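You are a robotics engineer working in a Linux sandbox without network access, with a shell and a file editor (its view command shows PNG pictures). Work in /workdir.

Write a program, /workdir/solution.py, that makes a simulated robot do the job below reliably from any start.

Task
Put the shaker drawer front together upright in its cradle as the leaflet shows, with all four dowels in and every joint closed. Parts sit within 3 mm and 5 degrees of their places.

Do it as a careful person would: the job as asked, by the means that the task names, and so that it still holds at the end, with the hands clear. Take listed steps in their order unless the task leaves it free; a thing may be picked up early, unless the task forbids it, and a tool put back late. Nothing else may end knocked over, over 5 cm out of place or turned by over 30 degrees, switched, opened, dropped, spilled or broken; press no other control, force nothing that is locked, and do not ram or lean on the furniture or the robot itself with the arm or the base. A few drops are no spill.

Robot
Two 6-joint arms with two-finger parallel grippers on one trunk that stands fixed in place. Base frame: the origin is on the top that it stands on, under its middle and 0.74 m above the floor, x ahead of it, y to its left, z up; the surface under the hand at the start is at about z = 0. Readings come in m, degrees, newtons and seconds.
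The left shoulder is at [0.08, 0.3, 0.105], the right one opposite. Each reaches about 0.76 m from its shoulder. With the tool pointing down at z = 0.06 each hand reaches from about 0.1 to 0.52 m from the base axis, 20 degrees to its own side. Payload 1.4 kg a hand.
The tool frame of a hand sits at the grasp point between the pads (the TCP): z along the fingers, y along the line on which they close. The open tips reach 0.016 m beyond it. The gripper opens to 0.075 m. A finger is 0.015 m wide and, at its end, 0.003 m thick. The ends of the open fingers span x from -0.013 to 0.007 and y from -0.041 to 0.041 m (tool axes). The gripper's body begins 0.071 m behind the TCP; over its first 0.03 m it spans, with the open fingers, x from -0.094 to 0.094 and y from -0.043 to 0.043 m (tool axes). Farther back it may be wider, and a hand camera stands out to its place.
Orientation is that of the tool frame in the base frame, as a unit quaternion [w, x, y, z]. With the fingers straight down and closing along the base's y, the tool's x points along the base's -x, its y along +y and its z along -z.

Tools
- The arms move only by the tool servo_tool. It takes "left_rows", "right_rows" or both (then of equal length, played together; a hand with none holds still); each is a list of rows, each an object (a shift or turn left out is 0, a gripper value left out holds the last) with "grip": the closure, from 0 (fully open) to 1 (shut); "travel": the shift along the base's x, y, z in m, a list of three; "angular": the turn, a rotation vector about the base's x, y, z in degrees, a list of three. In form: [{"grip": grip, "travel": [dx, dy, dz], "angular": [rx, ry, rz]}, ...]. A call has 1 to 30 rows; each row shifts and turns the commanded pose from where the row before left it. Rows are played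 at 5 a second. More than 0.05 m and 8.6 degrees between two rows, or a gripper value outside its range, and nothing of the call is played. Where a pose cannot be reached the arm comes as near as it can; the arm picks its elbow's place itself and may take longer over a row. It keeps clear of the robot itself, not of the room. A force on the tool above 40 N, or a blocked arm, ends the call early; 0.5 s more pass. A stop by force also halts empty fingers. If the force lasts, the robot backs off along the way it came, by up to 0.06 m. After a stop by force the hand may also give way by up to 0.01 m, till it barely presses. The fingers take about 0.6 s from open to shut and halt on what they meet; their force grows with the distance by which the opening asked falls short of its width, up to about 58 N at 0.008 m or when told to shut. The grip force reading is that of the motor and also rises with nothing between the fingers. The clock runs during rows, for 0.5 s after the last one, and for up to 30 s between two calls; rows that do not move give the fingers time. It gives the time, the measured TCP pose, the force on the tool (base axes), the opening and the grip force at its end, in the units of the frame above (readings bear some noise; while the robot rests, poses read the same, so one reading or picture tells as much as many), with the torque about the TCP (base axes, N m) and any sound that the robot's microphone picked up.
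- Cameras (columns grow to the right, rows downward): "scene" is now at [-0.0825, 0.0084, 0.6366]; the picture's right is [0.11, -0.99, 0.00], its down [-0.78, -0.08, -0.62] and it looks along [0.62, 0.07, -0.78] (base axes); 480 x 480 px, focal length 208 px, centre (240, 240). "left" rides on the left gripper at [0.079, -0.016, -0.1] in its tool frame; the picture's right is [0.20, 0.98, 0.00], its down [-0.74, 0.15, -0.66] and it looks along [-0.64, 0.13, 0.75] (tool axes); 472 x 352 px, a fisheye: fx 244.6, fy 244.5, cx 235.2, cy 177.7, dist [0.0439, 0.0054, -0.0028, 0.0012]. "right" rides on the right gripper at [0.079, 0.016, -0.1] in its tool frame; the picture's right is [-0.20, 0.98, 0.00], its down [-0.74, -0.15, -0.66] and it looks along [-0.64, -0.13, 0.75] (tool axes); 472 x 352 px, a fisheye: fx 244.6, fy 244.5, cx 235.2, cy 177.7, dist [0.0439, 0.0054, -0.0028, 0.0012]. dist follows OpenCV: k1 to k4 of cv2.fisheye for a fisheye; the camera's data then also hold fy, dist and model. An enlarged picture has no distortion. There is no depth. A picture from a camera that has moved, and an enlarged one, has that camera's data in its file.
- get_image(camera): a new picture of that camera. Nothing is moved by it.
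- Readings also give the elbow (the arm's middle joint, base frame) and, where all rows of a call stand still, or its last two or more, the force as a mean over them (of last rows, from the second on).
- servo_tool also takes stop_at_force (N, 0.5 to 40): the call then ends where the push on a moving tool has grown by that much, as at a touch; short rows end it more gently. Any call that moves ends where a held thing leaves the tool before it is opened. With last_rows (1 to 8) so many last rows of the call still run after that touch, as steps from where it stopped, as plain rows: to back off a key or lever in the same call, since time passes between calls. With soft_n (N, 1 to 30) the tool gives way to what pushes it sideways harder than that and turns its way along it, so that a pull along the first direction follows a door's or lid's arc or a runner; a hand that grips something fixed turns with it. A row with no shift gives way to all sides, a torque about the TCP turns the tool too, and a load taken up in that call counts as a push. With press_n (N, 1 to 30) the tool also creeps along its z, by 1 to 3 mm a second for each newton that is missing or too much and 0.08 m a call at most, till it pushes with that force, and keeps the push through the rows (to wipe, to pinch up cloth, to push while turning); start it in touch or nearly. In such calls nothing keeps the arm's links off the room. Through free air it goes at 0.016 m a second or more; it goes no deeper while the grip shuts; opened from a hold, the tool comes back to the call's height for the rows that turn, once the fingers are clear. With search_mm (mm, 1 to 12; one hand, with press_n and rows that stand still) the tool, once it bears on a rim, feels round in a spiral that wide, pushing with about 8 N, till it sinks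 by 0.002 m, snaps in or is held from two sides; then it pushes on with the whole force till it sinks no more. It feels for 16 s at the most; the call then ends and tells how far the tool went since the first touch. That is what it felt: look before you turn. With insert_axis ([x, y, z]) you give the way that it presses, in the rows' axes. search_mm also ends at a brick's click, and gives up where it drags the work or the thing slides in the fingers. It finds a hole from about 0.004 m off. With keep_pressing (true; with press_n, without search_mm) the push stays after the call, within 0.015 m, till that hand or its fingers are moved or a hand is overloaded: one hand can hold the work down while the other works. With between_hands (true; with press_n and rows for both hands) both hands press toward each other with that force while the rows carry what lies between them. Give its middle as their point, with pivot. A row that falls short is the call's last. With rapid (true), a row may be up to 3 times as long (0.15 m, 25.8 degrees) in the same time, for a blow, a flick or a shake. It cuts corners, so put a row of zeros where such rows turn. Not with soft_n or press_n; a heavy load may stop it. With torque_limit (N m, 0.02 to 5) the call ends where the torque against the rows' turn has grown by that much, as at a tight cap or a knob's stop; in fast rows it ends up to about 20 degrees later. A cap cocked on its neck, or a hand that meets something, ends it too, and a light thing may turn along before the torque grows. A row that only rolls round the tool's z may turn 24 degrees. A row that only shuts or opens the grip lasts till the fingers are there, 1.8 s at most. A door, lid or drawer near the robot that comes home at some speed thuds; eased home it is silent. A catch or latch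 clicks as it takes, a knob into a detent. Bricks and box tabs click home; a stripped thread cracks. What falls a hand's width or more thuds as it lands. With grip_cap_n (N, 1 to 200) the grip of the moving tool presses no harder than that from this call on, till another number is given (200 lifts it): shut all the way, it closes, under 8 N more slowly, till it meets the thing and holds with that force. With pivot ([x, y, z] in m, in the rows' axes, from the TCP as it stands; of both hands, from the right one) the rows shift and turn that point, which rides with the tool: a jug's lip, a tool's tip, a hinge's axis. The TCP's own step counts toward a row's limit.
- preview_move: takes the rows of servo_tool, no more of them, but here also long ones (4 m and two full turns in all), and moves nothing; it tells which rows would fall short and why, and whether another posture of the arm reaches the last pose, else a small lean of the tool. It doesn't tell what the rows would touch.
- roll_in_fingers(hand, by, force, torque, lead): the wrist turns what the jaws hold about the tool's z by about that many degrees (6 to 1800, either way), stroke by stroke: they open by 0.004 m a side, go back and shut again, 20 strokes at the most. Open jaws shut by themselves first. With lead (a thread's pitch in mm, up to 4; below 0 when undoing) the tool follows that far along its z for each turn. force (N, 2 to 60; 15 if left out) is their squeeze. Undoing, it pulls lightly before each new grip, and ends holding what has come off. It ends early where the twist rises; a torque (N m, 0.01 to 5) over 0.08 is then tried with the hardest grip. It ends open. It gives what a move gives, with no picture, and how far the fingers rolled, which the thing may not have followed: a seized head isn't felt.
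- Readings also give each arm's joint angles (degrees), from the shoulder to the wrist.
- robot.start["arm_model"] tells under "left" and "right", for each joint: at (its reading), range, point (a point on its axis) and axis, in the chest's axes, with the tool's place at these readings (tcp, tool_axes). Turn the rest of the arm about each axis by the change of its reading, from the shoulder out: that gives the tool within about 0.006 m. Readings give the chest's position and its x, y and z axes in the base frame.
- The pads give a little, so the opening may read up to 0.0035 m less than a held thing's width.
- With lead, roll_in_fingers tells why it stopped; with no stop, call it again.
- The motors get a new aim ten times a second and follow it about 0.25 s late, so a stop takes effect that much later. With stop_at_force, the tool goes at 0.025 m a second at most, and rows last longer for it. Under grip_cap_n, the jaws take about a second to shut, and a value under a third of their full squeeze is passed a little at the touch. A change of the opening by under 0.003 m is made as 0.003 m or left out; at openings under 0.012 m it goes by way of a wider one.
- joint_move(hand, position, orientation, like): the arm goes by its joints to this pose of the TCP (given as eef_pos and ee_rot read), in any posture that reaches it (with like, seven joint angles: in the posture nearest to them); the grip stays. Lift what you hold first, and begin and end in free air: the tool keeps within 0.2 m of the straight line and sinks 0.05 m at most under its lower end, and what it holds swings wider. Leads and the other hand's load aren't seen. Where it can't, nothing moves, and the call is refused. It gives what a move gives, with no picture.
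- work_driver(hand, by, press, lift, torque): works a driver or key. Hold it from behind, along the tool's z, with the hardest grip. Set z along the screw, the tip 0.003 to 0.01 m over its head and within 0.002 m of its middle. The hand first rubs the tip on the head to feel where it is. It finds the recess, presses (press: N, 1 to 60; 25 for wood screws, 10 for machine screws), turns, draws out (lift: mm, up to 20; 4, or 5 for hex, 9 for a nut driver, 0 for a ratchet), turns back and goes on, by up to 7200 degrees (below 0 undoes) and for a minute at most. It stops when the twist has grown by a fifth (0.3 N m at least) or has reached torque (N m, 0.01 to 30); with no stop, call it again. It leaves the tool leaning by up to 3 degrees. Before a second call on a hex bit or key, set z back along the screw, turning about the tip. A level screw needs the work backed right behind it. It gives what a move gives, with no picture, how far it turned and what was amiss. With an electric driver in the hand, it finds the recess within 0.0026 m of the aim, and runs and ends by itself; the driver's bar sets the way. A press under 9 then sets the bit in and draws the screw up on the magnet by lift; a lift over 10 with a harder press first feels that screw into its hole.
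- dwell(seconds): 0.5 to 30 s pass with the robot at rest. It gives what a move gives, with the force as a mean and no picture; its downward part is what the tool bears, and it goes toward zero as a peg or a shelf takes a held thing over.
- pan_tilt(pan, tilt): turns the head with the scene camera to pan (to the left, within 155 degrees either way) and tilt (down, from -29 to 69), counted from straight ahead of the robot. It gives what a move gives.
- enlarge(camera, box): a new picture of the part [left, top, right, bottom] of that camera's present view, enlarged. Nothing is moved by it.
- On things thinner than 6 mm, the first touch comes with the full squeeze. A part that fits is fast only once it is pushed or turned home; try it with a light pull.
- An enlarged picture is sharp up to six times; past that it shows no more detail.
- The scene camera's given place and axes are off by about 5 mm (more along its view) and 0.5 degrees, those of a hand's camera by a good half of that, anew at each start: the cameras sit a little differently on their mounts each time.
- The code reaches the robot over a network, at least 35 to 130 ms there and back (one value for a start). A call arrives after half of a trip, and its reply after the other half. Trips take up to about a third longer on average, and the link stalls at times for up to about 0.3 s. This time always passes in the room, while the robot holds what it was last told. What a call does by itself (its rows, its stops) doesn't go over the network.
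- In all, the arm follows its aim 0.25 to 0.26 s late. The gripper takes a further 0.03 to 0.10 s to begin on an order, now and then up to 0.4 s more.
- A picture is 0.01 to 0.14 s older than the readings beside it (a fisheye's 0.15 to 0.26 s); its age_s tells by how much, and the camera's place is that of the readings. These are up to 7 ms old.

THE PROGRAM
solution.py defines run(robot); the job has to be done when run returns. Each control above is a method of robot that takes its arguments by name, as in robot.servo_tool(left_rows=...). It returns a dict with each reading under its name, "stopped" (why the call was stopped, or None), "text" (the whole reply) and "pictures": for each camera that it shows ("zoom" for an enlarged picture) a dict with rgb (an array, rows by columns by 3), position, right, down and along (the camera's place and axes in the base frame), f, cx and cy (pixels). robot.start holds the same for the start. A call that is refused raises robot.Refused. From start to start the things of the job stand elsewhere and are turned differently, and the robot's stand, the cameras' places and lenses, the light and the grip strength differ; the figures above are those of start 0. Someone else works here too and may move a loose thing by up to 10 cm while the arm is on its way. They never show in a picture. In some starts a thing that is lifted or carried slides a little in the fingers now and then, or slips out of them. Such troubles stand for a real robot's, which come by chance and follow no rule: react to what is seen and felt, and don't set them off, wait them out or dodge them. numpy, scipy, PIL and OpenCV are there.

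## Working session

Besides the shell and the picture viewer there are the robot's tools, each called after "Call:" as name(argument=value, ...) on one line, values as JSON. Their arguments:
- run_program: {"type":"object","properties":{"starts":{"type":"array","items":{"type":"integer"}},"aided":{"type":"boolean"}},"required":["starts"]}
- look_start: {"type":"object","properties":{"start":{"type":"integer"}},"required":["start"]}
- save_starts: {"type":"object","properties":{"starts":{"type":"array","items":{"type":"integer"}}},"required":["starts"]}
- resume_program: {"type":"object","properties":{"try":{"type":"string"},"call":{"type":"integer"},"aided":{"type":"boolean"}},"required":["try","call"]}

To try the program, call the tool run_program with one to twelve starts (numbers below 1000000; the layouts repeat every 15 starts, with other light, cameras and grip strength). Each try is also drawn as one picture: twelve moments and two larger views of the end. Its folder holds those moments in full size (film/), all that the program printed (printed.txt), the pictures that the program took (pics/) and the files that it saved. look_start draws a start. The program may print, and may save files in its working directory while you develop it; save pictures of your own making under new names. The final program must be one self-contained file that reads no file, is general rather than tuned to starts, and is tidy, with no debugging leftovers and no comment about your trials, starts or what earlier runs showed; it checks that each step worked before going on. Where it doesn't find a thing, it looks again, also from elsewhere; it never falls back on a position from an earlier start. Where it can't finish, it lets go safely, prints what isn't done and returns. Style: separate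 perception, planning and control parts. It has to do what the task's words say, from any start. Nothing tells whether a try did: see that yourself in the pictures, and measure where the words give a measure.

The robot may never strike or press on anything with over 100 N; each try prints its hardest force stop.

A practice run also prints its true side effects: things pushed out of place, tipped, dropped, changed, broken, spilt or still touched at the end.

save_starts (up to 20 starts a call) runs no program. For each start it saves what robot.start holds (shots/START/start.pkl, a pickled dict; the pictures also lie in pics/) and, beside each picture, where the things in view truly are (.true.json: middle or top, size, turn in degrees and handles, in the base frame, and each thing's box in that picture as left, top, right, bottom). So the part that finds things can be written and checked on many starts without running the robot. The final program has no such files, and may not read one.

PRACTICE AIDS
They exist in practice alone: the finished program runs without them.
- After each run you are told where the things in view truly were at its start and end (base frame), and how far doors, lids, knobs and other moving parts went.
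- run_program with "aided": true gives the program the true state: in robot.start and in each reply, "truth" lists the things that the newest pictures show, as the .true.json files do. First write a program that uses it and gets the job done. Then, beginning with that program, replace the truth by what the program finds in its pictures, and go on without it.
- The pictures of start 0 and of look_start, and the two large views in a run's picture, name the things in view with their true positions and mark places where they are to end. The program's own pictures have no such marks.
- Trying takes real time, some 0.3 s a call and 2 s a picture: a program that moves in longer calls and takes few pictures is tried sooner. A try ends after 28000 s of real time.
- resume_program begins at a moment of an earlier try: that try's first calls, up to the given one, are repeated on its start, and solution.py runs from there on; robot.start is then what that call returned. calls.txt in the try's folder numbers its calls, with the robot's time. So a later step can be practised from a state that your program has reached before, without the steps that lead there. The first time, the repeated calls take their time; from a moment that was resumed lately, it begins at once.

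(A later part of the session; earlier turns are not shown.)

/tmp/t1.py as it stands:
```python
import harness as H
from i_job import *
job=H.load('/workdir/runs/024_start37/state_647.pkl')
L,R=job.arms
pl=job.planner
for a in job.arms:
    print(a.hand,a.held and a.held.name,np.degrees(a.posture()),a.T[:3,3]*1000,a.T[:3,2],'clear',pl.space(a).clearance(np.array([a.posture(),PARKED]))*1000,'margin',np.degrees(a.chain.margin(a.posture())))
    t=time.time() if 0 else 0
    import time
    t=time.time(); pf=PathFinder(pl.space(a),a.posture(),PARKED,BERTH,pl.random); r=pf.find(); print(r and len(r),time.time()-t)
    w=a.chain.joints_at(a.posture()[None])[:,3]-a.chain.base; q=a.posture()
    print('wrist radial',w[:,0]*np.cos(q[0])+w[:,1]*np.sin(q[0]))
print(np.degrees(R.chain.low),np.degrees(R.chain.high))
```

```bash
cd /workdir && PYTHONPATH=dev:$PYTHONPATH python /tmp/t1.py
```

```text
left panel [-51.9  -7.9 105.5  30.1 -44.4  61.9] [239.1 -68.6 239.2] [-0.2 -0.9 -0.4] clear [40. 40.] margin 35.57805241415754
2 0.016924619674682617
wrist radial [0.3]
right None [ 78.5 -60.7 122.9  45.5 -26.4 -22.8] [ 182.  -152.8  293.6] [ 0.6  0.7 -0.3] clear [40. 40.] margin 27.29100579797953
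None 0.33615970611572266
wrist radial [0.]
[-147.7  -88.     2.7  -88.   -87.2 -118. ] [148.  117.9 175.   87.6  88.  117.1]
```

```bash
cd /workdir && for s in 31 32 33 38 40; do echo "=== $s"; awk '/Fitting the muntin/{p=1} /Fitting the second panel/{p=0} p' runs/024_start$s/printed.txt | grep -v "fit tool\|^steer" | cut -c1-170; done
```

```text
=== 31
Fitting the muntin.
== muntin left 0.17 [ 0.  0. 30.] 155 0.04
shut 0.0391 [0.  0.3 0.2]
look [-3.1 -1.3  5.1] h [13.8 13.1] lean [-1.   1.2  0.1] F [ 3.2 -2.2  0.7]
hop 0 0
look [ 0.4 -0.5  3.5] h [11.7 12. ] lean [ 0.2 -0.4  0. ] F [1.7 0.3 0.8]
look [ 0.4 -0.5  3.6] h [11.8 12. ] lean [ 0.2 -0.4 -0.1] F [ 0.2 -0.5  0.3]
look [ 0.3 -0.4  3.7] h [11.8 12. ] lean [ 0.1 -0.4 -0.2] F [ 0.7 -1.2 -0.7]
down [ 0.9 -0.3 -4.9] h [3.2 3.4] lean [ 0.2 -0.5 -0.3] F [-0.5 -0.5 -0.2]
@374 entered
push 3 F [-1.2  1.7  2.6] off [-0.5  0.4  0.2]
look [-0.2 -0.2 -8.1] h [0.  0.2] lean [ 0.  -0.3 -0.4] F [-1.2  1.7  2.6]
look [-0.2 -0.4 -8.1] h [0.  0.1] lean [-0.1 -0.2 -0.4] F [-1.1  1.8 -0.8]
left [ 0.4 -0.7 -0.  -0.  -0.  -0.6]
@387 stock
  [397] fit | lea:0.72/155 cra:0.92/233 rai:1.00/203 rai:0.89/90 sti:0.97/79 pan:0.97/36 dow:0.98/48 sti:0.99/83 mun:0.93/118 sti:0.59/82 pan:0.84/18 pan:0.96/26 dow:0.70
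stock stile[-0.  -0.4  0.2  0.   0.2 -0.3] stile[-1.1  0.8  0.  -0.2  0.  -0.1] untin[ 0.1 -0.6 -0.1 -0.1  0.1 -0.3]
Fitting the first panel.
slide [  0.4   0.    0.1   0.2   0.1 -23. ]
shut 0.0049 [-2.   0.4 -0.6]
slid [ -1.    1.6   0.1  -0.1   0.1 -22.2]
== first panel right 2.12 [14. -0. 42.] 125 0.0058
  moved panel [-1.3  0.3 -1.  -1.4  0.1 -0. ]
  moved panel [-1.7  0.9 -0.7 -0.2 -0.8 -0.5]
  moved panel [ 1.2 -0.3  1.7  1.  -1.2 -0.3]
shut 0.0049 [-0.5  0.7 -0.4]
  moved panel [-4.   0.1 -1.1  0.4  1.3  0.3]
  moved leaflet [-1.6 -1.3  1.5 -0.   0.1 -0.2]
look [-1.4  2.5 15.7] h [129.9 115.8] lean [-0.2  7.  -0.2] F [3.5 1.9 1.8]
hop 0 0
look [ 0.3 -0.4  4.4] h [118.4 104.4] lean [0.1 6.9 0.1] F [ 0.2 -1.7 -1.5]
look [0.3 0.  1.5] h [116.9 101.6] lean [0.1 7.5 0. ] F [2.6 2.8 0.2]
look [-0.2  0.1  2.6] h [117.8 102.7] lean [0.2 7.5 0.1] F [ 0.9  0.  -0.7]
down [-0.5  0.7 -6.4] h [108.6  93.7] lean [ 0.2  7.4 -0.2] F [1.2 2.2 1.5]
look [-0.6  0.5 -6.9] h [108.2  93.2] lean [ 0.2  7.4 -0.1] F [1.2 2.2 1.5]
hop 1 0
look [0.6 0.3 7.1] h [105.2  96. ] lean [ 0.5  4.5 -0.1] F [-1.4 -1.5 -2.2]
look [ 0.3 -0.   1.9] h [100.   91.5] lean [ 0.3  4.2 -0. ] F [2.3 1.2 1.3]
look [-0.4 -0.3  3.1] h [101.2  92.6] lean [0.2 4.2 0. ] F [ 0.1  1.4 -0.1]
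down [-0.6 -0.6 -2. ] h [96.8 93.9] lean [0.2 1.4 0.1] F [-1.3 -2.  -1.3]
down [-0.5 -1.4 -7.9] h [91.1 91.4] lean [-0.4 -0.1  0.2] F [2.  1.7 1.4]
look [ 0.7 -0.5 -9.4] h [89.6 90.3] lean [-0.3 -0.4  0.1] F [2.  1.7 1.4]
@491 entered
lowest 0.0
look [ 1.7 -0.3 51.3] h [59.4 62.2] lean [-0.9 -1.4  0.1] F [2.7 1.5 1.7]
look [ 3.1 -0.4 21.8] h [29.2 32.3] lean [-0.8 -1.5  0.2] F [2.7 2.4 0.8]
look [ 2.5  0.2 -6.9] h [0.7 2.9] lean [-0.5 -1.1  0.1] F [3.5 3.2 1.3]
push 3 F [-1.6 -1.9  0.9] off [ 0.5 -0.5  0.9]
look [ 1.6  0.6 -7.7] h [0.8 1.2] lean [-0.2 -0.2  0. ] F [-1.6 -1.9  0.9]
  moved panel [ 0.7  0.4 -1.4 -0.2  0.5  0.2]
left [ 0.4  0.1 -0.7 -0.7  0.4  0.2]
@512 stock
  [522] fit | lea:0.78/111 cra:0.91/223 rai:0.99/217 rai:0.95/90 sti:0.99/78 pan:0.95/57 dow:0.98/48 sti:0.90/82 mun:0.80/120 sti:0.61/82 pan:0.96/25 dow:0.70/9
stock stile[-1.1  0.7  0.  -0.2 -0.  -0.2] untin[ 3.4 -0.3 -0.2 -0.2  0.1  0.3] panel[ 0.3  0.1 -0.7 -0.8  0.4  0.2]
The muntin is not home yet.
  moved panel [ 1.8 -0.1 -1.4  0.1  0.1 -0. ]
shut 0.0182 [ 2.7 -2.1  1.1]
@534 entered
push 3 F [ 0.9 -1.6  4.1] off [ 0.  -2.2 -0.5]
look [ 2.9  0.2 -8.1] h [-0.3 -0.1] lean [ 0.5 -0.3 -0.3] F [ 0.9 -1.6  4.1]
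look [ 1.1  0.4 -8.1] h [-0.4 -0. ] lean [ 0.1 -0.6 -0.1] F [-0.3 -0.8  0.3]
left [ 1.5  0.1 -0.4  0.  -0.   0. ]
@547 stock
  [557] fit | lea:0.84/111 cra:0.92/228 rai:1.00/216 rai:0.88/91 sti:0.99/78 pan:0.93/57 dow:0.98/48 sti:0.89/81 mun:0.82/119 sti:0.60/83 pan:0.73/10 pan:0.92/25 dow:0.70
stock stile[-1.1  0.8 -0.  -0.2  0.  -0.3] untin[ 1.2  0.1 -0.3  0.   0.   0.1] panel[ 0.5 -0.3 -0.6 -0.4  0.3  0.1]
=== 32
Fitting the muntin.
== muntin left 0.13 [ 0.  0. 30.] 160 0.04
shut 0.0393 [-0.8  0.  -0.2]
look [ 1.3 -1.7 10.8] h [19.4 19.3] lean [-0.4  0.1 -0. ] F [ 1.5 -2.2  0.4]
hop 0 0
look [ 1.1 -0.2  3.8] h [12.2 12.2] lean [-0.3  0.1 -0.1] F [ 0.3 -2.4  0.2]
look [ 0.1 -0.5  2.3] h [10.7 10.7] lean [-0.6  0.  -0.1] F [ 1.2 -2.1  0. ]
down [-0.4 -0.2 -4.4] h [4. 4.] lean [-0.6  0.2 -0.1] F [ 1.1 -2.1  1. ]
@344 entered
push 3 F [ 1.1 -2.5  2.6] off [-0.5  1.4  0.4]
look [-1.7 -0.3 -8.3] h [0. 0.] lean [-0.2 -0.  -0.1] F [ 1.1 -2.5  2.6]
look [-2.   0.2 -8.3] h [0.1 0. ] lean [-0.1  0.1  0.1] F [-0.4  0.9 -0.2]
look [-0.3  0.6 -5.7] h [2.6 2.6] lean [0.6 0.1 0.1] F [ 0.1  2.  -1.6]
left [-1.  -0.4  0.9  0.4  0.1  0.1]
@363 stock
  [373] fit | lea:0.74/171 cra:0.95/281 rai:1.00/207 rai:0.93/85 sti:0.97/35 pan:0.92/24 dow:0.95/64 sti:0.99/77 mun:0.99/122 sti:0.99/85 pan:0.90/20 dow:0.73/10
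stock stile[-1.  -0.   0.1 -0.   0.2  0. ] stile[ 0.5  0.2 -0.   0.1 -0.1  0.5] untin[-1.1 -0.3  0.8  0.3  0.1  0.2]
Fitting the first panel.
slide [-0.1  0.3  0.1  0.   0.1 15.5]
  moved leaflet [ 2.6  0.3  0.4 -0.   0.  -0.1]
shut 0.005 [ 0.1 -0.3  1.1]
slid [ 0.6  3.7  0.1 -0.2  0.  13.9]
== first panel right 1.3 [-14.   0.  30.] 135 0.0058
shut 0.005 [-0.8 -1.6  0. ]
  moved leaflet [-1.  -4.5  1.2  0.   0.  -0.1]
look [-0.8  2.6 16.4] h [131.1 117.3] lean [0.  6.8 0. ] F [2.  2.7 1.2]
hop 0 0
look [-2.5  0.5  5. ] h [122.2 105.9] lean [0.3 8.1 0.6] F [-1.8 -1.7 -2. ]
look [ 0.4 -0.   4.4] h [119.4 105.1] lean [-0.3  7.1  0. ] F [-2.1 -2.2 -2.7]
  moved panel [ 0.5 -0.1  1.2 -0.2 -0.   0. ]
look [-0.1 -0.6  1.6] h [117.3 102.3] lean [-0.3  7.4  0.1] F [2.5 2.1 0.9]
down [ 0.3 -0.6 -4.5] h [111.1  96.2] lean [-0.2  7.3  0.3] F [2.2 1.5 1.4]
down [ 0.1 -0.6 -6.4] h [109.2  94.3] lean [-0.2  7.4  0.4] F [2.  2.  1.4]
look [ 0.3  0.5 -6.5] h [109.   94.1] lean [-0.1  7.3  0.1] F [2.  2.  1.4]
hop 1 0
look [1.2 1.4 1.4] h [99.5 91. ] lean [ 0.5  4.2 -0.1] F [-0.6  0.  -1.4]
look [ 0.2 -1.2  1.1] h [99.3 91.5] lean [-0.1  3.8  0.2] F [0.9 1.6 1.3]
look [-0.2 -0.5  1.7] h [99.9 92.3] lean [-0.3  3.8 -0. ] F [-0.2 -1.5 -3.3]
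down [-1.2 -0.8 -1.3] h [97.5 94.5] lean [-0.2  1.5 -0.1] F [-2.3 -2.8 -2.9]
down [-1.1 -0.9 -4.5] h [94.6 94.7] lean [-0.4 -0.1 -0.1] F [-1.9 -3.2 -3.5]
look [ 0.7  0.5 -5.6] h [93.7 93.8] lean [-0.3 -0.1 -0.3] F [-1.9 -3.2 -3.5]
@473 entered
lowest 0.0
look [ 2.  -0.4 56.5] h [64.8 66.8] lean [-0.5 -1.  -0.4] F [1.7 0.5 0.2]
look [ 2.6 -0.4 28.3] h [36.2 38.8] lean [-0.3 -1.3 -0.2] F [2.8 3.4 0.4]
look [ 3.5 -0.5  0.1] h [ 7.5 10.9] lean [-0.3 -1.7 -0.1] F [2.9 1.9 0.3]
push 3 F [1.4 1.8 4.7] off [-0.6 -0.2  1.2]
look [ 1.5  0.4 -7.6] h [0.8 1.9] lean [ 0.1 -0.5 -0. ] F [1.4 1.8 4.7]
push 7 F [-1.9 -1.6  4.7] off [ 0.3 -0.9  1.1]
look [ 1.4  0.4 -7.9] h [0.8 1.3] lean [-0.  -0.2 -0. ] F [-1.9 -1.6  4.7]
left [ 0.  -0.4  0.7 -0.2 -0.4  0. ]
@499 stock
  [509] fit | lea:0.96/123 cra:0.93/284 rai:0.99/209 rai:0.92/85 sti:0.97/34 pan:0.98/61 dow:0.95/64 sti:0.91/73 mun:0.98/125 sti:0.97/85 pan:0.88/15 pan:0.75/11 dow:0.73
stock stile[ 0.5  0.2 -0.   0.1 -0.1  0.6] untin[ 2.  -0.2  0.2  0.   0.2 -0. ] panel[-0.1 -0.4  0.6 -0.3 -0.3 -0. ]
The muntin is not home yet.
shut 0.0181 [-1.8  0.7 -0.8]
@521 entered
push 3 F [ 2.  -1.9  4.6] off [-0.7 -1.2  0.3]
look [ 1.2 -0.1 -8. ] h [-0.1  0. ] lean [ 0.6 -0.2 -0.8] F [ 2.  -1.9  4.6]
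look [ 1.1 -0.2 -7.8] h [0.1 0.2] lean [ 0.5 -0.3 -0.6] F [-2.2 -0.1 -0.8]
left [ 0.3 -0.4  0.2  0.2  0.1 -0.2]
@534 stock
  [544] fit | lea:0.94/127 cra:0.90/286 rai:0.99/165 rai:0.90/86 sti:0.97/34 pan:0.98/61 dow:0.95/64 sti:0.96/67 mun:0.98/127 sti:0.97/85 pan:0.83/17 pan:0.83/11 dow:0.73
stock stile[ 0.5  0.2 -0.   0.1 -0.1  0.5] untin[ 0.2 -0.4  0.2  0.2  0.1 -0.1] panel[-0.6 -0.6 -0.3 -0.5  0.1 -0.1]
=== 33
Fitting the muntin.
== muntin right 1.78 [ 0.  0. 30.] 130 0.04
shut 0.0393 [0.4 2.1 0.2]
look [1.3 1.2 8. ] h [16.2 16.1] lean [-0.4  0.1 -0.3] F [-0.1  0.4  0. ]
hop 0 0
look [1.  1.3 2.1] h [10.3 10.2] lean [ 0.1  0.  -0.3] F [ 0.7 -0.6 -0.3]
look [-0.9  0.1  3.1] h [11.3 11.2] lean [0.3 0.2 0.4] F [1.4 1.8 1.6]
look [0.4 0.7 2.6] h [10.7 10.9] lean [-0.4 -0.2 -0.3] F [-1.  -1.1 -1.1]
down [-1.5  1.6 -2.6] h [5.6 5.6] lean [-0.1  0.1 -0.1] F [-0.2  0.7  1.2]
down [-0.7  2.7 -4.6] h [3.6 3.5] lean [ 0.3  0.1 -0.2] F [-0.4  1.5  0.9]
@362 entered
push 3 F [1.3 0.8 0.5] off [ 0.7 -0.3 -1. ]
look [-0.4  2.  -9. ] h [-0.9 -0.9] lean [ 0.1  0.1 -0.2] F [1.3 0.8 0.5]
look [-0.5  2.  -9.1] h [-1.  -1.1] lean [ 0.2  0.1 -0.1] F [ 1.7 -0.5 -0.3]
left [-0.6  1.  -1.5  0.2 -0.2 -0.2]
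@375 stock
  [385] fit | lea:0.78/179 cra:0.98/260 rai:0.99/190 rai:0.93/13 sti:0.98/59 pan:0.94/34 dow:0.96/22 sti:0.88/74 mun:0.58/103 sti:0.97/66 pan:0.95/19 pan:0.94/30
stock stile[-0.5 -1.   1.  -0.4 -0.1 -0. ] stile[-0.4  0.4 -0.2  0.   0.2 -0.1] untin[-1.   0.9 -1.6  0.2 -0.2  0.1]
Fitting the first panel.
== first panel right 5.34 [0. 0. 6.] 160 0.0058
shut 0.0049 [ 2.2 -0.5 -0.2]
@399 hand over from right
  moved leaflet [-1.5 -1.5  0.9 -0.  -0.1  0.1]
  moved panel [-0.1  0.1 -1.8  0.  -0.5  0.2]
Setback: the panel does not show where it was.
@411 stock
stock stile[-0.4 -0.9  0.7 -0.4 -0.1  0.1] stile[-0.3  0.3 -0.1  0.   0.2 -0.1] untin[-1.   0.9 -1.6  0.1 -0.1  0.1]
Fitting the first panel.
@424 hand over from right
  moved panel [ 3.6 -0.1  8.9 -0.  -1.7 -0.4]
shut 0.0049 [-0.9  0.4 -0.3]
  moved panel [-10.4   0.2  -4.7  -0.3  -1.2   0.1]
  moved panel [-2.6 -0.1  3.7 -0.3  2.3  0.3]
look [-0.8  0.5  7.5] h [124.7 106.7] lean [-0.2  8.9 -0. ] F [ 1.9 -2.7  0.4]
hop 0 0
look [ 0.4 -0.5  3.7] h [117.8 102.9] lean [ 0.3  7.4 -0.1] F [ 0.8  0.2 -1. ]
look [-1.1  0.2  0.2] h [114.6  99.4] lean [-0.   7.5 -0. ] F [ 1.5 -1.9  0.8]
look [-1.   1.3  2.8] h [116.5 102. ] lean [0.  7.2 0.4] F [-1.5  1.2 -1.6]
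down [-0.9  1.1 -5.9] h [108.2  93.3] lean [-0.1  7.4  0.3] F [ 1.4 -2.1  0.3]
down [-1.5  0.8 -9.2] h [105.1  90. ] lean [-0.2  7.5  0.3] F [ 0.8 -1.9  0.2]
look [-0.9  0.3 -9.6] h [104.8  89.6] lean [-0.2  7.5  0.3] F [ 0.8 -1.9  0.2]
hop 1 0
look [-0.6  0.7  4.2] h [102.6  94.1] lean [ 0.4  4.2 -0.4] F [-1.7  1.9 -1.7]
look [-0.5  0.1  4.1] h [102.4  93.4] lean [0.  4.4 0.4] F [ 0.8 -0.2 -1.5]
look [-0.8  0.8  4.8] h [102.9  93.7] lean [0.1 4.5 0. ] F [-1.8  3.1 -2.1]
down [-0.7  0.4 -9. ] h [90.  87.8] lean [-0.2  1.1  0.4] F [ 1.5 -1.9  0.6]
look [-0.4  0.2 -9.9] h [89.  86.3] lean [-0.   1.3  0.1] F [ 1.5 -1.9  0.6]
@506 entered
lowest 0.009000000000000001
look [-2.3 -0.4 48.8] h [59.2 56.4] lean [-0.2  1.4  0.4] F [ 1.  -1.1  0.2]
look [-2.1 -0.3 24.4] h [34.1 32.6] lean [-0.2  0.7  0.3] F [-0.2 -0.7  0.5]
  moved panel [ 1.4  0.  -0.9  0.  -0.9  0. ]
look [ 0.2 -0.1 -2.1] h [6.6 7. ] lean [-0.2 -0.2  0.4] F [0.  0.6 0.8]
left [-0.8  0.1 -0.2 -0.1 -0.4  0.2]
@522 stock
  [532] fit | lea:0.98/130 cra:0.98/305 rai:0.96/180 rai:0.92/12 sti:0.98/59 pan:0.92/35 dow:0.96/22 sti:0.94/81 mun:0.66/101 sti:0.97/69 pan:0.90/9 pan:0.94/31
stock stile[-0.5  0.1 -0.4  0.1  0.3 -0.3] untin[-0.9 -0.  -0.7 -0.2  0.  -0.1] panel[-1.1  0.1 -0.2 -0.2 -0.4  0.2]
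=== 38
Fitting the muntin.
== muntin left 0.2 [ 0.  0. 30.] 155 0.04
shut 0.0393 [1.3 0.5 0.8]
look [-0.8 -0.6  6.3] h [14.9 14.4] lean [-0.7  0.7  0.2] F [ 1.6 -1.   0.8]
hop 0 0
look [-0.4  0.   1.9] h [10.1 10.1] lean [ 0.1 -0.1 -0.1] F [-0.3 -0.7 -0.3]
down [-0.5  0.5 -4.2] h [4. 4.] lean [ 0.1 -0.1 -0. ] F [ 1.5 -1.9 -0.1]
@337 entered
push 3 F [ 1.5 -1.2  3.5] off [0.1 0.9 0. ]
look [-0.5  0.1 -8.2] h [-0.1 -0. ] lean [-0.1 -0.1 -0.1] F [ 1.5 -1.2  3.5]
look [-0.5 -0.  -8.2] h [-0.1 -0. ] lean [-0.2 -0.1 -0.1] F [ 1.1 -0.9  1.1]
left [-1.  -0.  -0.4 -0.3 -0.  -0.4]
@350 stock
  [360] fit | lea:0.81/164 cra:0.90/383 rai:1.00/225 rai:0.81/100 sti:0.97/37 pan:0.97/34 dow:0.98/60 sti:0.97/97 mun:0.72/94 sti:0.76/95 pan:0.90/20 pan:0.80/14 dow:0.54
stock stile[-0.9  0.1  0.1 -0.1  0.2 -0.2] stile[ 0.5  0.1  0.  -0.1 -0.  -0.5] untin[-1.   0.  -0.4 -0.3  0.  -0.4]
Fitting the first panel.
slide [ 16.4 -11.8   0.2   0.1   0.   23.1]
shut 0.0051 [ 0.3 -0.6  0.4]
slid [12.1 -6.2  0.1  0.   0.  22.1]
== first panel right 2.15 [-14.   0.  42.] 125 0.0058
shut 0.0049 [-1.5 -1.  -0.6]
  moved panel [-4.2  0.3 -0.8  0.5 -0.6  0.3]
  moved panel [-1.1 -0.  -1.7  0.2  0.2  0.1]
look [-1.3  2.6 10.1] h [122.9 109.7] lean [-0.1  6.5  0. ] F [3.2 2.5 1.3]
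hop 0 0
look [1.1 0.7 3.7] h [119.1 103.4] lean [ 0.2  7.7 -0.1] F [-1.4 -0.2 -1.9]
look [0.8 0.2 1.8] h [117.  101.5] lean [-0.   7.7 -0.2] F [-0.7 -1.1 -1.3]
look [-0.2  0.6  4.9] h [120.7 104.5] lean [ 0.3  8.  -0.1] F [ 1.9 -0.5  1. ]
down [-0.2  0.6 -9.9] h [105.2  89.7] lean [-0.   7.7 -0. ] F [3.1 2.3 0.2]
  moved panel [ 0.4 -0.2 -1.1 -0.2  0.2  0. ]
look [-0.1  0.2 -9.9] h [105.   89.6] lean [-0.2  7.6  0.1] F [3.1 2.3 0.2]
hop 1 0
look [0.7 0.5 3.5] h [101.2  92.8] lean [ 0.1  4.2 -0. ] F [ 0.5 -0.2 -0.4]
look [0.7 0.1 2.6] h [100.3  92. ] lean [0.2 4.1 0.1] F [-2.6 -2.  -2.4]
look [-0.1  0.9  2.8] h [100.5  92. ] lean [ 0.2  4.2 -0. ] F [-1.6 -2.2 -1.4]
down [-0.8  0.8 -4.5] h [93.9 91.7] lean [0.2 1.1 0. ] F [-1.8 -2.  -1.3]
look [ 0.5  0.3 -5.3] h [93.3 91.7] lean [ 0.   0.8 -0.1] F [-1.8 -2.  -1.3]
@456 entered
lowest 0.0
look [ 1.7  0.4 51.6] h [59.7 62.5] lean [-0.7 -1.4 -0. ] F [2.3 2.5 0.5]
look [ 0.2  0.  21.3] h [28.9 31.5] lean [-0.4 -1.2  0.1] F [3.5 2.  1.1]
look [ 0.5  0.2 -7.4] h [0.6 2.4] lean [-0.1 -0.9  0.2] F [2.1 0.9 0.1]
push 3 F [-1.5 -0.8  1.7] off [0.5 1.6 0.3]
look [-1.4  0.6 -8.2] h [0.7 0.7] lean [ 0.2 -0.  -0. ] F [-1.5 -0.8  1.7]
  moved panel [ 3.3  0.7 -0.9 -0.2  0.4 -0.3]
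left [ 0.6  0.5 -0.4 -0.2  0.6 -0.3]
@477 stock
  [487] fit | lea:0.69/114 cra:0.91/334 rai:0.99/215 rai:0.80/99 sti:0.97/37 pan:0.98/61 dow:0.98/60 sti:0.84/97 mun:0.68/90 sti:0.76/94 pan:0.87/14 pan:0.91/21 dow:0.54/
stock stile[ 0.4  0.1 -0.  -0.1 -0.  -0.5] untin[ 2.  -0.2 -0.4 -0.3  0.1  0.2] panel[ 0.5  0.5 -0.4 -0.2  0.6 -0.3]
The muntin is not home yet.
shut 0.018 [ 1.8 -0.6  0.6]
@499 entered
push 3 F [ 2.4 -1.2  3.9] off [-0.1 -1.8 -0.3]
  moved panel [ 0.1  0.2 -1.4  0.3 -0.1  0.2]
look [ 2.9 -0.3 -7.6] h [0.1 0.3] lean [ 0.3 -0.3 -0.2] F [ 2.4 -1.2  3.9]
look [ 1.3  0.2 -7.8] h [-0.1 -0. ] lean [ 0.3 -0.1  0.1] F [ 1.8 -1.4  2.7]
look [ 0.1 -0.2 -6.4] h [1.4 1.4] lean [ 0.3  0.  -0. ] F [ 0.1  0.1 -1.2]
left [-0.7 -0.2 -0.1  0.   0.  -0.3]
@518 stock
  [528] fit | lea:0.70/115 cra:0.89/372 rai:1.00/226 rai:0.83/104 sti:0.95/37 pan:0.98/61 dow:0.98/60 sti:0.83/95 mun:0.73/104 sti:0.76/94 pan:0.82/10 pan:0.91/21 dow:0.5
stock stile[ 0.4  0.1 -0.2  0.  -0.1 -0.6] untin[-0.8 -0.2 -0.1  0.   0.  -0.2] panel[ 0.   0.7 -0.9  0.4  0.2  0. ]
=== 40
Fitting the muntin.
== muntin left 0.07 [ 0.  0. 30.] 160 0.04
shut 0.0391 [ 0.7 -1.2 -0.6]
look [-0.4 -1.2  9.3] h [17.9 17.3] lean [-0.1  1.   0.2] F [ 1.4 -1.6  1.4]
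hop 0 0
look [ 1.6 -2.5  2.2] h [10.4 10.5] lean [-0.5 -0.2 -0.4] F [ 2.2 -0.6  1. ]
look [-1.  -0.2  2.8] h [10.9 11.1] lean [-0.2 -0.4  0.2] F [-1.3  0.2 -1.1]
look [-1.   0.7  4.1] h [12.3 12.4] lean [-0.1 -0.2  0.1] F [-0.3 -0.3 -0.7]
down [-2.  -1.6 -0.3] h [7.9 8. ] lean [-0.1 -0.2  0.1] F [ 3.3 -1.4  5. ]
down [-2.1 -1.3 -0.5] h [7.7 7.8] lean [ 0.2 -0.3  0. ] F [ 1.2 -1.8  6. ]
look [-2.5 -1.4 -0.1] h [8.  8.2] lean [ 0.1 -0.3  0.1] F [ 1.2 -1.8  6. ]
hop 0 1
up [-2.1 -1.3  8.3] h [16.4 16.7] lean [ 0.4 -0.5 -0.1] F [-2.   1.  -1.4]
look [0.8 0.1 3.8] h [12.1 12. ] lean [ 0.1  0.1 -0.1] F [-0.6 -0.5 -2. ]
look [ 0.3 -0.3  4.7] h [13.  12.9] lean [ 0.1  0.1 -0.2] F [-1.3  0.6 -1.7]
down [ 0.1 -0.2 -5.3] h [2.9 2.9] lean [ 0.1  0.1 -0.1] F [ 1.8 -1.2  1.3]
@404 entered
push 3 F [ 2.5 -1.7  4.4] off [-0.3  0.9  0.4]
look [-0.5 -0.3 -8.2] h [0.1 0. ] lean [-0.   0.1  0. ] F [ 2.5 -1.7  4.4]
look [-0.5 -0.5 -8.2] h [ 0. -0.] lean [-0.2  0.1  0. ] F [ 0.9 -1.7  2. ]
left [-0.9 -0.7 -0.1 -0.1  0.1 -0.2]
@417 stock
  [427] fit ?dowel:0.46 | lea:0.79/164 cra:0.95/321 rai:0.94/101 rai:1.00/222 sti:0.96/51 pan:0.97/35 dow:0.96/52 sti:0.98/91 mun:0.98/93 sti:0.99/94 pan:0.94/16 pan:0.95
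stock stile[-0.2  0.   0.2  0.1  0.2 -0.1] stile[ 0.6  0.7  0.  -0.2  0.1  0.2] untin[-1.  -0.6 -0.1 -0.1  0.  -0.1]
Fitting the first panel.
slide [  0.5  -0.2   0.    0.    0.  -15.4]
shut 0.0051 [1.6 0.3 1.1]
slid [ -1.    1.8   0.1   0.    0.1 -14.6]
== first panel right 2.13 [14. -0. 42.] 125 0.0058
  moved leaflet [ 1.6  1.3 -1.2  0.   0.1 -0.2]
shut 0.0051 [ 0.9 -1.5  1.8]
  moved panel [-4.3  0.2 -1.1  0.3 -0.5  0.1]
look [ 0.1 -1.4 12. ] h [125.4 112. ] lean [0.1 6.7 0.5] F [ 2.9  2.2 -0.1]
hop 0 0
look [ 0.1 -0.1  2.5] h [117.5 102.5] lean [-0.2  7.4 -0.1] F [2.  1.8 0.6]
down [ 0.3 -0.3 -4.9] h [110.7  95.2] lean [-0.2  7.7 -0. ] F [1.9 1.5 0.5]
down [ 1.1 -0.9 -7.5] h [108.1  92.6] lean [-0.3  7.7 -0.2] F [2.7 2.  1.1]
look [ 0.3 -0.2 -7.7] h [108.   92.5] lean [-0.2  7.7  0.1] F [2.7 2.  1.1]
hop 1 0
look [1.4 1.9 2.3] h [100.2  91.6] lean [-0.1  4.2 -0.2] F [-1.5 -3.5 -1.5]
look [-0.4 -0.   2. ] h [99.9 91.5] lean [ 0.1  4.1 -0. ] F [-1.7 -0.6 -1.9]
look [-0.5 -0.6  3.3] h [101.1  92.8] lean [-0.   4.1  0.3] F [0.5 0.  0. ]
down [-0.9 -0.8 -1.4] h [97.1 94.6] lean [0.1 1.2 0.3] F [-1.7 -1.7 -3. ]
down [-1.3 -0.9 -4.5] h [94.2 94.3] lean [ 0.3 -0.   0.2] F [-2.  -2.4 -1.6]
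look [-0.2  0.3 -5.4] h [93.3 93.6] lean [ 0.4 -0.1  0. ] F [-2.  -2.4 -1.6]
@504 entered
lowest 0.0
look [ 1.7 -0.2 52.7] h [61.2 62.9] lean [-0.3 -0.9  0.2] F [2.2 1.5 1.3]
look [-0.4  0.  22.2] h [30.3 32.1] lean [-0.2 -0.9  0.1] F [3.3 2.2 0.4]
  moved panel [ 2.5  0.  -0.1  0.   0.3 -0.1]
look [ 3.   0.4 -7.5] h [1.3 1.7] lean [ 0.2 -0.2 -0.1] F [3.3 2.1 0.8]
push 3 F [1.7 1.6 3.1] off [ 0.1 -1.8  0.8]
look [ 2.4  0.6 -8.2] h [0.8 0.8] lean [ 0.2  0.  -0.1] F [1.7 1.6 3.1]
left [ 1.  -0.   0.4 -0.1  0.2 -0.1]
@525 stock
  [535] fit | lea:0.70/112 cra:0.94/318 rai:0.97/102 rai:0.99/222 sti:0.98/50 pan:0.98/46 dow:0.98/52 sti:0.92/90 mun:0.97/89 sti:0.98/93 pan:0.96/23 dow:0.54/12 dow:0.90
stock stile[ 0.6  0.7  0.1 -0.2  0.   0.1] untin[ 2.6 -0.7  0.  -0.   0.1 -0. ] panel[ 1.1  0.   0.4 -0.1  0.2 -0.1]
The muntin is not home yet.
  moved panel [ 1.  -0.1 -0.9  0.   0.6  0.1]
shut 0.0181 [ 2.9 -1.7  0.3]
@549 entered
push 3 F [-1.8 -0.7  0.6] off [ 0.3 -1.3 -0.1]
look [ 1.9  0.5 -8.2] h [-0.2 -0.3] lean [0.4 0.1 0.1] F [-1.8 -0.7  0.6]
look [ 1.2  0.4 -8. ] h [-0.3  0. ] lean [-0.  -0.6  0.2] F [ 1.9 -2.7  2.2]
left [ 0.4  0.1 -0.2  0.1 -0.1  0.2]
@562 stock
  [572] fit ?dowel:0.46 | lea:0.70/113 cra:0.94/322 rai:0.93/105 rai:1.00/223 sti:0.96/50 pan:0.98/46 dow:0.98/52 sti:0.92/91 mun:0.95/94 sti:0.98/94 pan:0.67/11 pan:0.96
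stock stile[ 0.7  0.8  0.1 -0.2  0.1  0.1] untin[ 0.2  0.1 -0.1  0.1 -0.   0.2] panel[ 0.  -0.1 -0.4 -0.3  0.3 -0.1]
```

```bash
cd /workdir && awk '/Fitting the first upper/{p=1} p' runs/024_start31/printed.txt | cut -c1-190; sed -n 685,705p runs/024_start31/calls.txt | cut -c1-250
```

```text
Fitting the first upper dowel.
== first upper dowel right 3.51 [ 0.   0.  15.5] 120 0.0095
  [663] fit tool 3.1mm 1.19° | cra:0.84/37 pan:0.99/67 dow:0.99/119 sti:0.84/31 dow:0.88/31 dow:0.93/29 rai:0.98/55
  [666] fit tool 1.3mm 0.30° | cra:0.83/35 pan:0.95/43 dow:0.93/94 sti:0.78/17 dow:0.50/9 dow:0.77/51
shut 0.008 [-1.3 -0.1 -0.1]
  [673] fit tool 0.6mm 0.30° | cra:0.89/34 pan:0.94/17 dow:0.97/62 sti:0.78/17 dow:0.55/10 dow*:0.93/13
  [677] fit tool 7.4mm 1.30° | lea:0.92/11 sti:0.98/125 sti:0.86/135 pan:0.89/52 dow*:0.95/20 cra:0.86/36 rai:0.98/46
  [681] fit tool 3.4mm 0.47° | sti:0.97/66 sti:0.74/97 pan:0.50/13 dow*:0.94/17 cra:0.86/41 rai:0.98/49
look [-2.1 -1.9 10.7] h [29.5 29.6] lean [-0.3 -0.5  0.2] F [1.9 3.2 1.8]
hop 0 0
steer [-0.9  0.3  7.4] h [26.2 26.2] lean [-0.4 -0.4  0.1] F [3.3 3.4 1.2]
steer [ 0.2 -0.1  2.1] h [21. 21.] lean [-0.4 -0.4  0. ] F [1.9 3.5 2.5]
  [686] fit tool 1.0mm 0.16° | sti:0.95/62 sti:0.68/110 pan:0.77/12 dow*:0.53/44 cra:0.86/41 rai:0.98/45
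look [-0.  -0.5  1.2] h [20.  20.1] lean [-0.5 -0.6  0.1] F [1.9 3.5 2.5]
down [ 0.4  0.2 -1.8] h [17.  17.1] lean [-0.3 -0.2  0.1] F [1.5 3.  0.2]
down [ 0.6  0.3 -1.9] h [16.9 16.9] lean [-0.   0.2  0. ] F [2.  3.3 1.6]
  [691] fit tool 0.5mm 0.14° | sti:0.92/60 sti:0.86/137 pan:0.75/11 dow*:0.52/22 cra:0.84/42 rai:0.98/40
look [ 0.2 -0.1 -2.3] h [16.6 16.6] lean [0.  0.3 0.2] F [2.  3.3 1.6]
@691 entered
  [692] STOP stopped in row 23 (right hand): the arm was blocked (hand on something outside); the commanded pose is now the measured one
push 13 F [-1.  -1.  -1.2] off [-0.9  4.1  5.5]
  moved stile [-0.2 -0.4  7.3  0.3 -0.4 -1. ]
  moved panel [-3.  -0.4  0.9 -0.3  1.3 -0.1]
  [695] fit tool 3.2mm 0.61° ?panel:0.35 | sti:0.96/48 sti:0.51/130 cra:0.86/41 rai:0.85/39
look [ -5.2   1.9 -18.2] h [8.2 7.9] lean [0.5 2.3 0.1] F [-1.  -1.  -1.2]
  [696] STOP stopped in row 30 (right hand): the arm was blocked (hand on something outside); the commanded pose is now the measured one
push 19 F [-3.9 -4.4 -3.1] off [0.8 4.7 5.8]
  moved panel [ 0.9  0.3  6.2 -0.  -2.3  0.2]
  [699] fit tool 7.0mm 1.82° | sti:0.94/49 sti:0.78/124 pan:0.62/23 dow*:0.09/10 cra:0.79/41 rai:0.95/38
look [  1.6  -1.5 -19.1] h [6.8 6.8] lean [-0.4  0.4 -0.1] F [-3.9 -4.4 -3.1]
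  [700] STOP stopped in row 30 (right hand): the arm was blocked (hand on something outside); the commanded pose is now the measured one
push 26 F [ -8.7 -13.2  -5.6] off [-0.6 -0.7  6.2]
  [703] fit tool 4.4mm 0.95° ?stile:0.49 ?panel:0.09 | sti:0.94/49 dow*:0.08/12 cra:0.71/41 rai:0.92/38
look [ -2.6   0.4 -16.3] h [9.7 9.5] lean [-0.7  1.5  0.4] F [ -8.7 -13.2  -5.6]
  [710] fit tool 3.4mm 0.96° ?panel:0.09 | sti:0.91/68 sti:0.53/143 dow:0.52/20 cra:0.83/41 rai:0.96/48
left [ 0.3 -0.5  7.6 -0.9 -0.2 -0.3]
@710 stock
  moved stile [ 0.2  0.1 -6.   0.   0.2 -0.4]
  moved dowel [-0.1  0.  -5.8  0.2  0.1  0.1]
  [720] fit ?panel:0.44 | lea:0.98/63 cra:0.91/214 rai:0.98/216 rai:0.91/92 sti:0.96/76 pan:0.96/70 dow:0.98/49 sti:0.91/84 mun:0.93/118 sti:0.69/83 pan:0.71/13 dow:0.70/9 dow:0.93/27
stock panel[-2.1  0.2  7.4 -0.5 -0.9 -0. ] panel[ 0.8  0.  -0.9 -0.3  0.   0.1] dowel[ 0.2 -0.6  1.7 -0.8 -0.1 -0.2]
The first upper dowel is not home yet.
press ('left', 20, array([ 3. ,  0. , 10.6]))
shut 0.0 [ 0.1 -0.3 -1.1]
  [723] fit tool 1.2mm 0.27° ?panel:0.44 | lea:0.95/18 rai:0.71/16 sti:0.95/40 sti:0.91/32 mun:0.83/22 dow:0.95/18
  [727] fit tool 0.4mm 0.16° ?panel:0.44 | lea:0.98/53 cra:0.72/49 rai:0.94/88 sti:0.96/50 sti:0.89/165 mun:0.93/26 pan:0.27/10 dow:0.95/90
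  [732] fit tool 0.3mm 0.11° ?panel:0.44 | lea:0.98/46 cra:0.78/48 rai:0.94/87 sti:0.98/53 sti:0.88/169 mun:0.89/27 pan:0.55/10 dow:0.95/92
push 3.0 F [-1.5  0.3  1.3] off [-0.2  0.7  1.1]
push 32 F [ 0.4  0.  30.5] off [-3. -1. -2.]
  moved dowel [ 0.5 -0.  -3.   0.3 -0.  -0.2]
  [740] fit tool 0.6mm 0.15° ?panel:0.44 | lea:0.98/62 cra:0.82/43 rai:0.91/78 sti:0.96/55 sti:0.91/165 mun:0.78/26 pan:0.50/9 dow:0.96/80
pressed [ 0.5 -0.1 -1.9 -0.7 -0.4 -0.3] [-2.  -1.9]
@740 stock
  [750] fit | lea:0.98/63 cra:0.93/210 rai:1.00/216 rai:0.88/92 sti:0.99/77 pan:0.96/70 dow:0.98/49 sti:0.90/81 mun:0.92/130 sti:0.71/81 pan:0.18/10 pan:0.86/13 dow:0.70/9 dow:0.96/27
stock panel[-0.5  0.3  7.2 -0.4 -0.9  0. ] panel[ 0.5  0.1 -0.9 -0.5  0.   0.1] dowel[ 0.5 -0.1 -1.9 -0.6 -0.4 -0.3]
Fitting the second upper dowel.
== second upper dowel right 1.29 [ 0.   0.  15.5] 150 0.0095
  [754] fit tool 1.6mm 0.96° | lea:0.40/9 cra:0.93/26 pan:0.96/76 dow:0.99/140 dow:0.81/36 rai:0.98/55
  [757] fit tool 0.4mm 0.21° | lea:0.45/10 cra:0.95/18 pan:0.95/54 dow:0.99/132 dow:0.91/79
shut 0.008 [-1.3 -0.1  0. ]
  [766] fit tool 0.4mm 0.27° | lea:0.50/9 cra:0.86/21 pan:0.97/31 dow:0.97/79 dow*:0.96/26
  [770] fit tool 2.0mm 0.54° | lea:0.82/87 cra:0.82/105 rai:0.96/129 rai:0.94/16 pan:0.98/64 sti:0.90/9 mun:0.61/37 sti:0.73/164 pan:0.95/19 dow*:0.93/105
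  [774] fit tool 1.6mm 0.29° | lea:0.88/96 cra:0.86/94 rai:0.95/139 rai:0.94/15 pan:0.98/52 mun:0.64/41 sti:0.78/164 pan:0.89/18 dow*:0.92/99
look [-2.5 -1.6 18. ] h [36.7 36.7] lean [-0.5 -0.6  1. ] F [1.8 1.3 1.6]
hop 0 0
steer [-0.9  0.5 15. ] h [33.7 33.7] lean [0.3 0.  0.2] F [1.5 1.3 1.1]
steer [0.3 0.  9.8] h [28.5 28.5] lean [ 0.4  0.1 -0.2] F [ 0.8  0.9 -0.5]
steer [-0.1  0.4  6.6] h [25.3 25.3] lean [ 0.4  0.1 -0.2] F [1.4 1.7 1.8]
steer [-0.1  0.1  1.7] h [20.4 20.4] lean [-0.   0.1 -0.3] F [-1.8 -1.6 -1.8]
  [784] fit tool 1.1mm 0.11° ?muntin:0.45 | lea:0.67/42 cra:0.89/101 rai:0.92/136 rai:0.94/16 pan:0.98/50 sti:0.78/170 pan:0.96/23 dow*:0.74/87
look [0.8 0.8 2.2] h [20.9 20.9] lean [ 0.  -0.1 -0.3] F [-1.8 -1.6 -1.8]
steer [-0.6  0.2  2.5] h [21.2 21.2] lean [-0.  -0.  -0.1] F [1.2 0.8 1.4]
  [792] fit tool 0.6mm 0.15° | lea:0.68/40 cra:0.91/99 rai:0.92/131 rai:0.94/16 pan:0.98/49 mun:0.50/53 sti:0.76/169 pan:0.96/22 dow*:0.83/94
look [-0.1  0.4  2.2] h [20.9 20.9] lean [ 0.  -0.2 -0.2] F [1.2 0.8 1.4]
down [-0.   0.8 -1.6] h [17.2 17.2] lean [ 0.4 -0.  -0.2] F [2.8 0.8 3.8]
down [-0.6  1.4 -1.4] h [17.3 17.3] lean [ 0.8  0.2 -0.1] F [2.6 0.1 5. ]
  [797] fit tool 0.2mm 0.23° ?muntin:0.38 | lea:0.65/36 cra:0.88/120 rai:0.91/127 rai:0.94/17 pan:0.96/46 sti:0.75/178 pan:0.95/21 dow*:0.64/71
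look [-0.3  0.5 -1.7] h [17.3 17.3] lean [ 1.   0.1 -0.3] F [2.6 0.1 5. ]
@797 entered
push 13 F [-2.3 -1.1 13.4] off [ 1.2 -0.5  2.6]
  [801] fit tool 1.6mm 0.46° | lea:0.63/40 cra:0.91/126 rai:0.95/117 rai:0.95/18 pan:0.98/49 mun:0.89/61 sti:0.74/173 dow*:0.83/28
look [ -0.3  -0.  -16.3] h [2.6 2.7] lean [-0.7 -0.  -0.1] F [-2.3 -1.1 13.4]
push 19 F [-2.6  0.  18.9] off [-0.5  0.7  0. ]
  [805] fit tool 0.7mm 0.16° | lea:0.59/36 cra:0.90/127 rai:0.95/119 rai:0.95/18 pan:0.94/49 mun:0.51/64 sti:0.75/159 dow*:0.84/24
look [ -0.7  -0.5 -19. ] h [0. 0.] lean [-0.7  0.1 -0.2] F [-2.6  0.  18.9]
push 26 F [-0.9 -1.2 24.4] off [-0.9  0.7 -6. ]
  [809] fit tool 5.0mm 0.90° | lea:0.59/38 cra:0.92/122 rai:0.92/123 rai:0.95/18 sti:0.90/9 pan:0.96/49 mun:0.50/67 sti:0.58/153 dow*:0.84/18
look [ -0.6  -0.7 -20.2] h [-1.2 -1.1] lean [-1.  -0.2  0.2] F [-0.9 -1.2 24.4]
  moved dowel [ 1.1  0.2 -2.6  0.4  0.2  0. ]
  [816] fit tool 2.7mm 0.53° | lea:0.90/134 cra:0.96/122 rai:0.91/99 rai:0.94/15 pan:0.98/51 sti:0.60/9 mun:0.92/37 sti:0.74/174 pan:0.81/20 dow:0.88/76
left [ 0.3 -0.  -1.5  0.2  0.5  0.4]
@816 stock
  [826] fit | lea:0.89/62 cra:0.93/220 rai:0.99/187 rai:0.94/93 sti:0.97/76 pan:0.97/70 dow:0.96/49 sti:0.84/90 mun:0.95/121 sti:0.83/80 pan:0.54/12 pan:0.79/13 dow:0.94/31 dow:0.93/26
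stock panel[-0.2 -0.3 -0.3 -0.7 -0.3 -0.2] dowel[ 0.3 -0.2 -1.9 -0.6 -0.4 -0.3] dowel[ 0.4 -0.1 -1.6  0.3  0.4  0.3]
Fitting the top rail.
== top rail left 2.57 [ 0. -0. -6.] 30 0.019
  [830] fit tool 3.9mm 0.86° | cra:0.88/15 rai:0.65/226 pan:0.97/28 dow:0.98/53
  [833] fit tool 1.3mm 0.22° | rai:0.91/270 pan:0.85/26 dow:0.97/28
shut 0.0186 [-0.1 -2.1  1.8]
  [843] fit tool 2.1mm 0.35° | rai*:0.98/40 pan:0.92/23 dow:0.97/36
  [847] fit tool 0.5mm 0.52° | cra:0.89/149 rai:0.95/152 rai*:0.89/165 dow:0.88/39 mun:0.89/55 sti:0.93/26
  [852] fit tool 0.8mm 0.15° | lea:0.86/13 cra:0.85/96 rai:0.95/76 rai*:0.72/158 pan:0.98/62 dow:0.92/47 sti:0.73/61 sti:0.98/52
look [-0.3  0.4  7.2 -0.3  0.8  4. ] h [24.5 21.3] lean [-0.4 -0.6 -0.1] F [ 3.7 -0.6 -0.1]
hop 0 0
up [-0.   1.8 11.6 -0.   0.3 13.1] h [28.9 30.3] lean [0.6 0.3 0.3] F [ 0.4  0.9 -2.2]
steer [-0.3  0.2 10.8 -0.4 -1.2 11.8] h [28.1 29. ] lean [0.3 0.2 0.2] F [ 0.4  0.  -2.1]
steer [ 0.1 -0.   3.7  0.1 -0.2  3.4] h [21.  20.7] lean [-0.1 -0.1  0. ] F [ 3.7 -1.7 -0.6]
steer [ 0.1 -0.   3.7  0.1 -0.2  3.4] h [21.  20.7] lean [-0.1 -0.1  0. ] F [ 3.7 -1.7 -0.6]
  [860] fit tool 0.3mm 0.19° | lea:0.93/14 cra:0.78/99 rai:0.93/75 rai*:0.85/142 pan:0.98/62 dow:0.91/46 sti:0.92/47 sti:0.96/49 pan:0.60/9
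look [-0.1  0.4  3.9 -0.1 -0.6  2.8] h [21.2 20. ] lean [-0.1 -0.2  0.2] F [ 3.7 -1.7 -0.6]
down [-0.2  0.1 -4.2 -0.2 -1.1 -4.8] h [13.  12.5] lean [-0.  -0.1  0.2] F [ 2.2 -1.9 -0.3]
@861 entered
push 3 F [ 2.9 -2.   2.2] off [-0.5  0.7  0.7]
  [866] fit tool 0.5mm 0.18° | lea:0.94/17 cra:0.90/106 rai:0.98/85 rai*:0.93/133 pan:0.98/62 dow:0.95/37 sti:0.75/23 sti:0.97/29
look [ -0.5  -0.9 -16.5  -0.5  -0.5 -16.8] h [0.8 0.5] lean [ 0.4 -0.  -0.1] F [ 2.9 -2.   2.2]
  [873] fit tool 0.6mm 0.12° | lea:0.97/29 cra:0.87/99 rai:0.95/80 rai:0.97/264 pan:0.99/77 dow:0.93/53 sti:0.91/54 sti:0.97/29
left [-0.1  0.6 -0.6  0.1 -0.1 -0.1]
press ('left', 30, array([ 3. ,  0. , 10.6]))
shut 0.0 [-0.8 -1.1  0. ]
  [876] fit tool 1.5mm 0.26° | cra:0.82/10 rai:0.88/67 sti:0.97/29 mun:0.90/9
  [880] fit tool 0.3mm 0.10° | lea:0.92/12 cra:0.81/35 rai:0.96/44 rai:0.90/180 sti:0.96/49 sti:0.97/39 mun:0.88/15
  [886] fit tool 1.3mm 0.29° | lea:0.90/9 cra:0.75/39 rai:0.96/49 rai:0.93/175 sti:0.98/44 sti:0.98/43 mun:0.94/15
push 3.0 F [-0.8  0.4  4.5] off [-0.6 -0.7  0.9]
push 28 F [-0.3  0.2 27.5] off [-1.3 -1.4 -0.3]
  [895] fit tool 0.4mm 0.12° | lea:0.93/13 cra:0.82/48 rai:0.96/46 rai:0.85/180 sti:0.96/51 sti:0.97/37 mun:0.93/13
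press ('right', 30, array([ 3. ,  0. , 10.6]))
shut 0.0 [-0.8 -0.6 -2.3]
  [899] fit tool 2.6mm 0.27° | lea:0.95/19 cra:0.89/18 rai:0.94/32 rai:0.82/55 pan:0.96/46 sti:0.90/9 mun:0.83/11 sti:0.56/15
  [903] fit tool 0.7mm 0.09° | lea:0.96/24 cra:0.90/41 rai:0.89/37 rai:0.88/169 pan:0.93/70 sti:0.92/12 mun:0.71/13 sti:0.70/36
  [909] fit tool 0.5mm 0.21° | lea:0.95/20 cra:0.86/41 rai:0.92/37 rai:0.89/163 pan:0.97/66 sti:0.92/11 mun:0.81/15 sti:0.77/38
push 3.0 F [0.8 0.3 5.5] off [-0.5  0.2  1.9]
push 28 F [ 0.8 -0.6 27.9] off [12.   3.5  1.9]
  [917] fit tool 0.1mm 0.24° | lea:0.96/27 cra:0.85/47 rai:0.98/48 rai:0.90/168 pan:0.96/75 sti:0.92/11 mun:0.93/13 sti:0.71/30
pressed [-0.2  0.5 -0.6  0.1 -0.  -0.1] [0.7 0.5]
@917 stock
  [927] fit | lea:0.97/34 cra:0.89/223 rai:0.99/195 rai:0.97/320 sti:0.96/56 pan:0.96/70 dow:0.96/49 sti:0.86/42 mun:0.99/68 sti:0.79/27
stock dowel[ 0.2 -0.2 -1.9 -0.6 -0.4 -0.3] dowel[ 0.4 -0.1 -1.6  0.3  0.3  0.3]  rail[-0.3  0.6 -0.7  0.1 -0.1 -0.1]
RESULT ['the first panel is not quite home'] setbacks 0 mendings [0, 0, 0, 0, 0, 1, 0, 0, 1, 0, 0] tries [[1], [1], [1], [1], [1], [1], [1, 1], [1, 1], [1], [1], [1]]
@927 end
2710 s real
685 990.8 s enlarge
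686 990.8 s enlarge
687 994.4 s servo_tool
688 996.7 s servo_tool
689 996.8 s get_image
690 997.0 s enlarge
691 997.0 s enlarge
692 1003.5 s servo_tool
693 1003.5 s get_image
694 1003.8 s enlarge
695 1003.8 s enlarge
696 1013.6 s servo_tool
697 1013.7 s get_image
698 1013.9 s enlarge
699 1014.0 s enlarge
700 1022.4 s servo_tool
701 1022.4 s get_image
702 1022.7 s enlarge
703 1022.7 s enlarge
704 1026.0 s servo_tool
705 1027.6 s servo_tool
```

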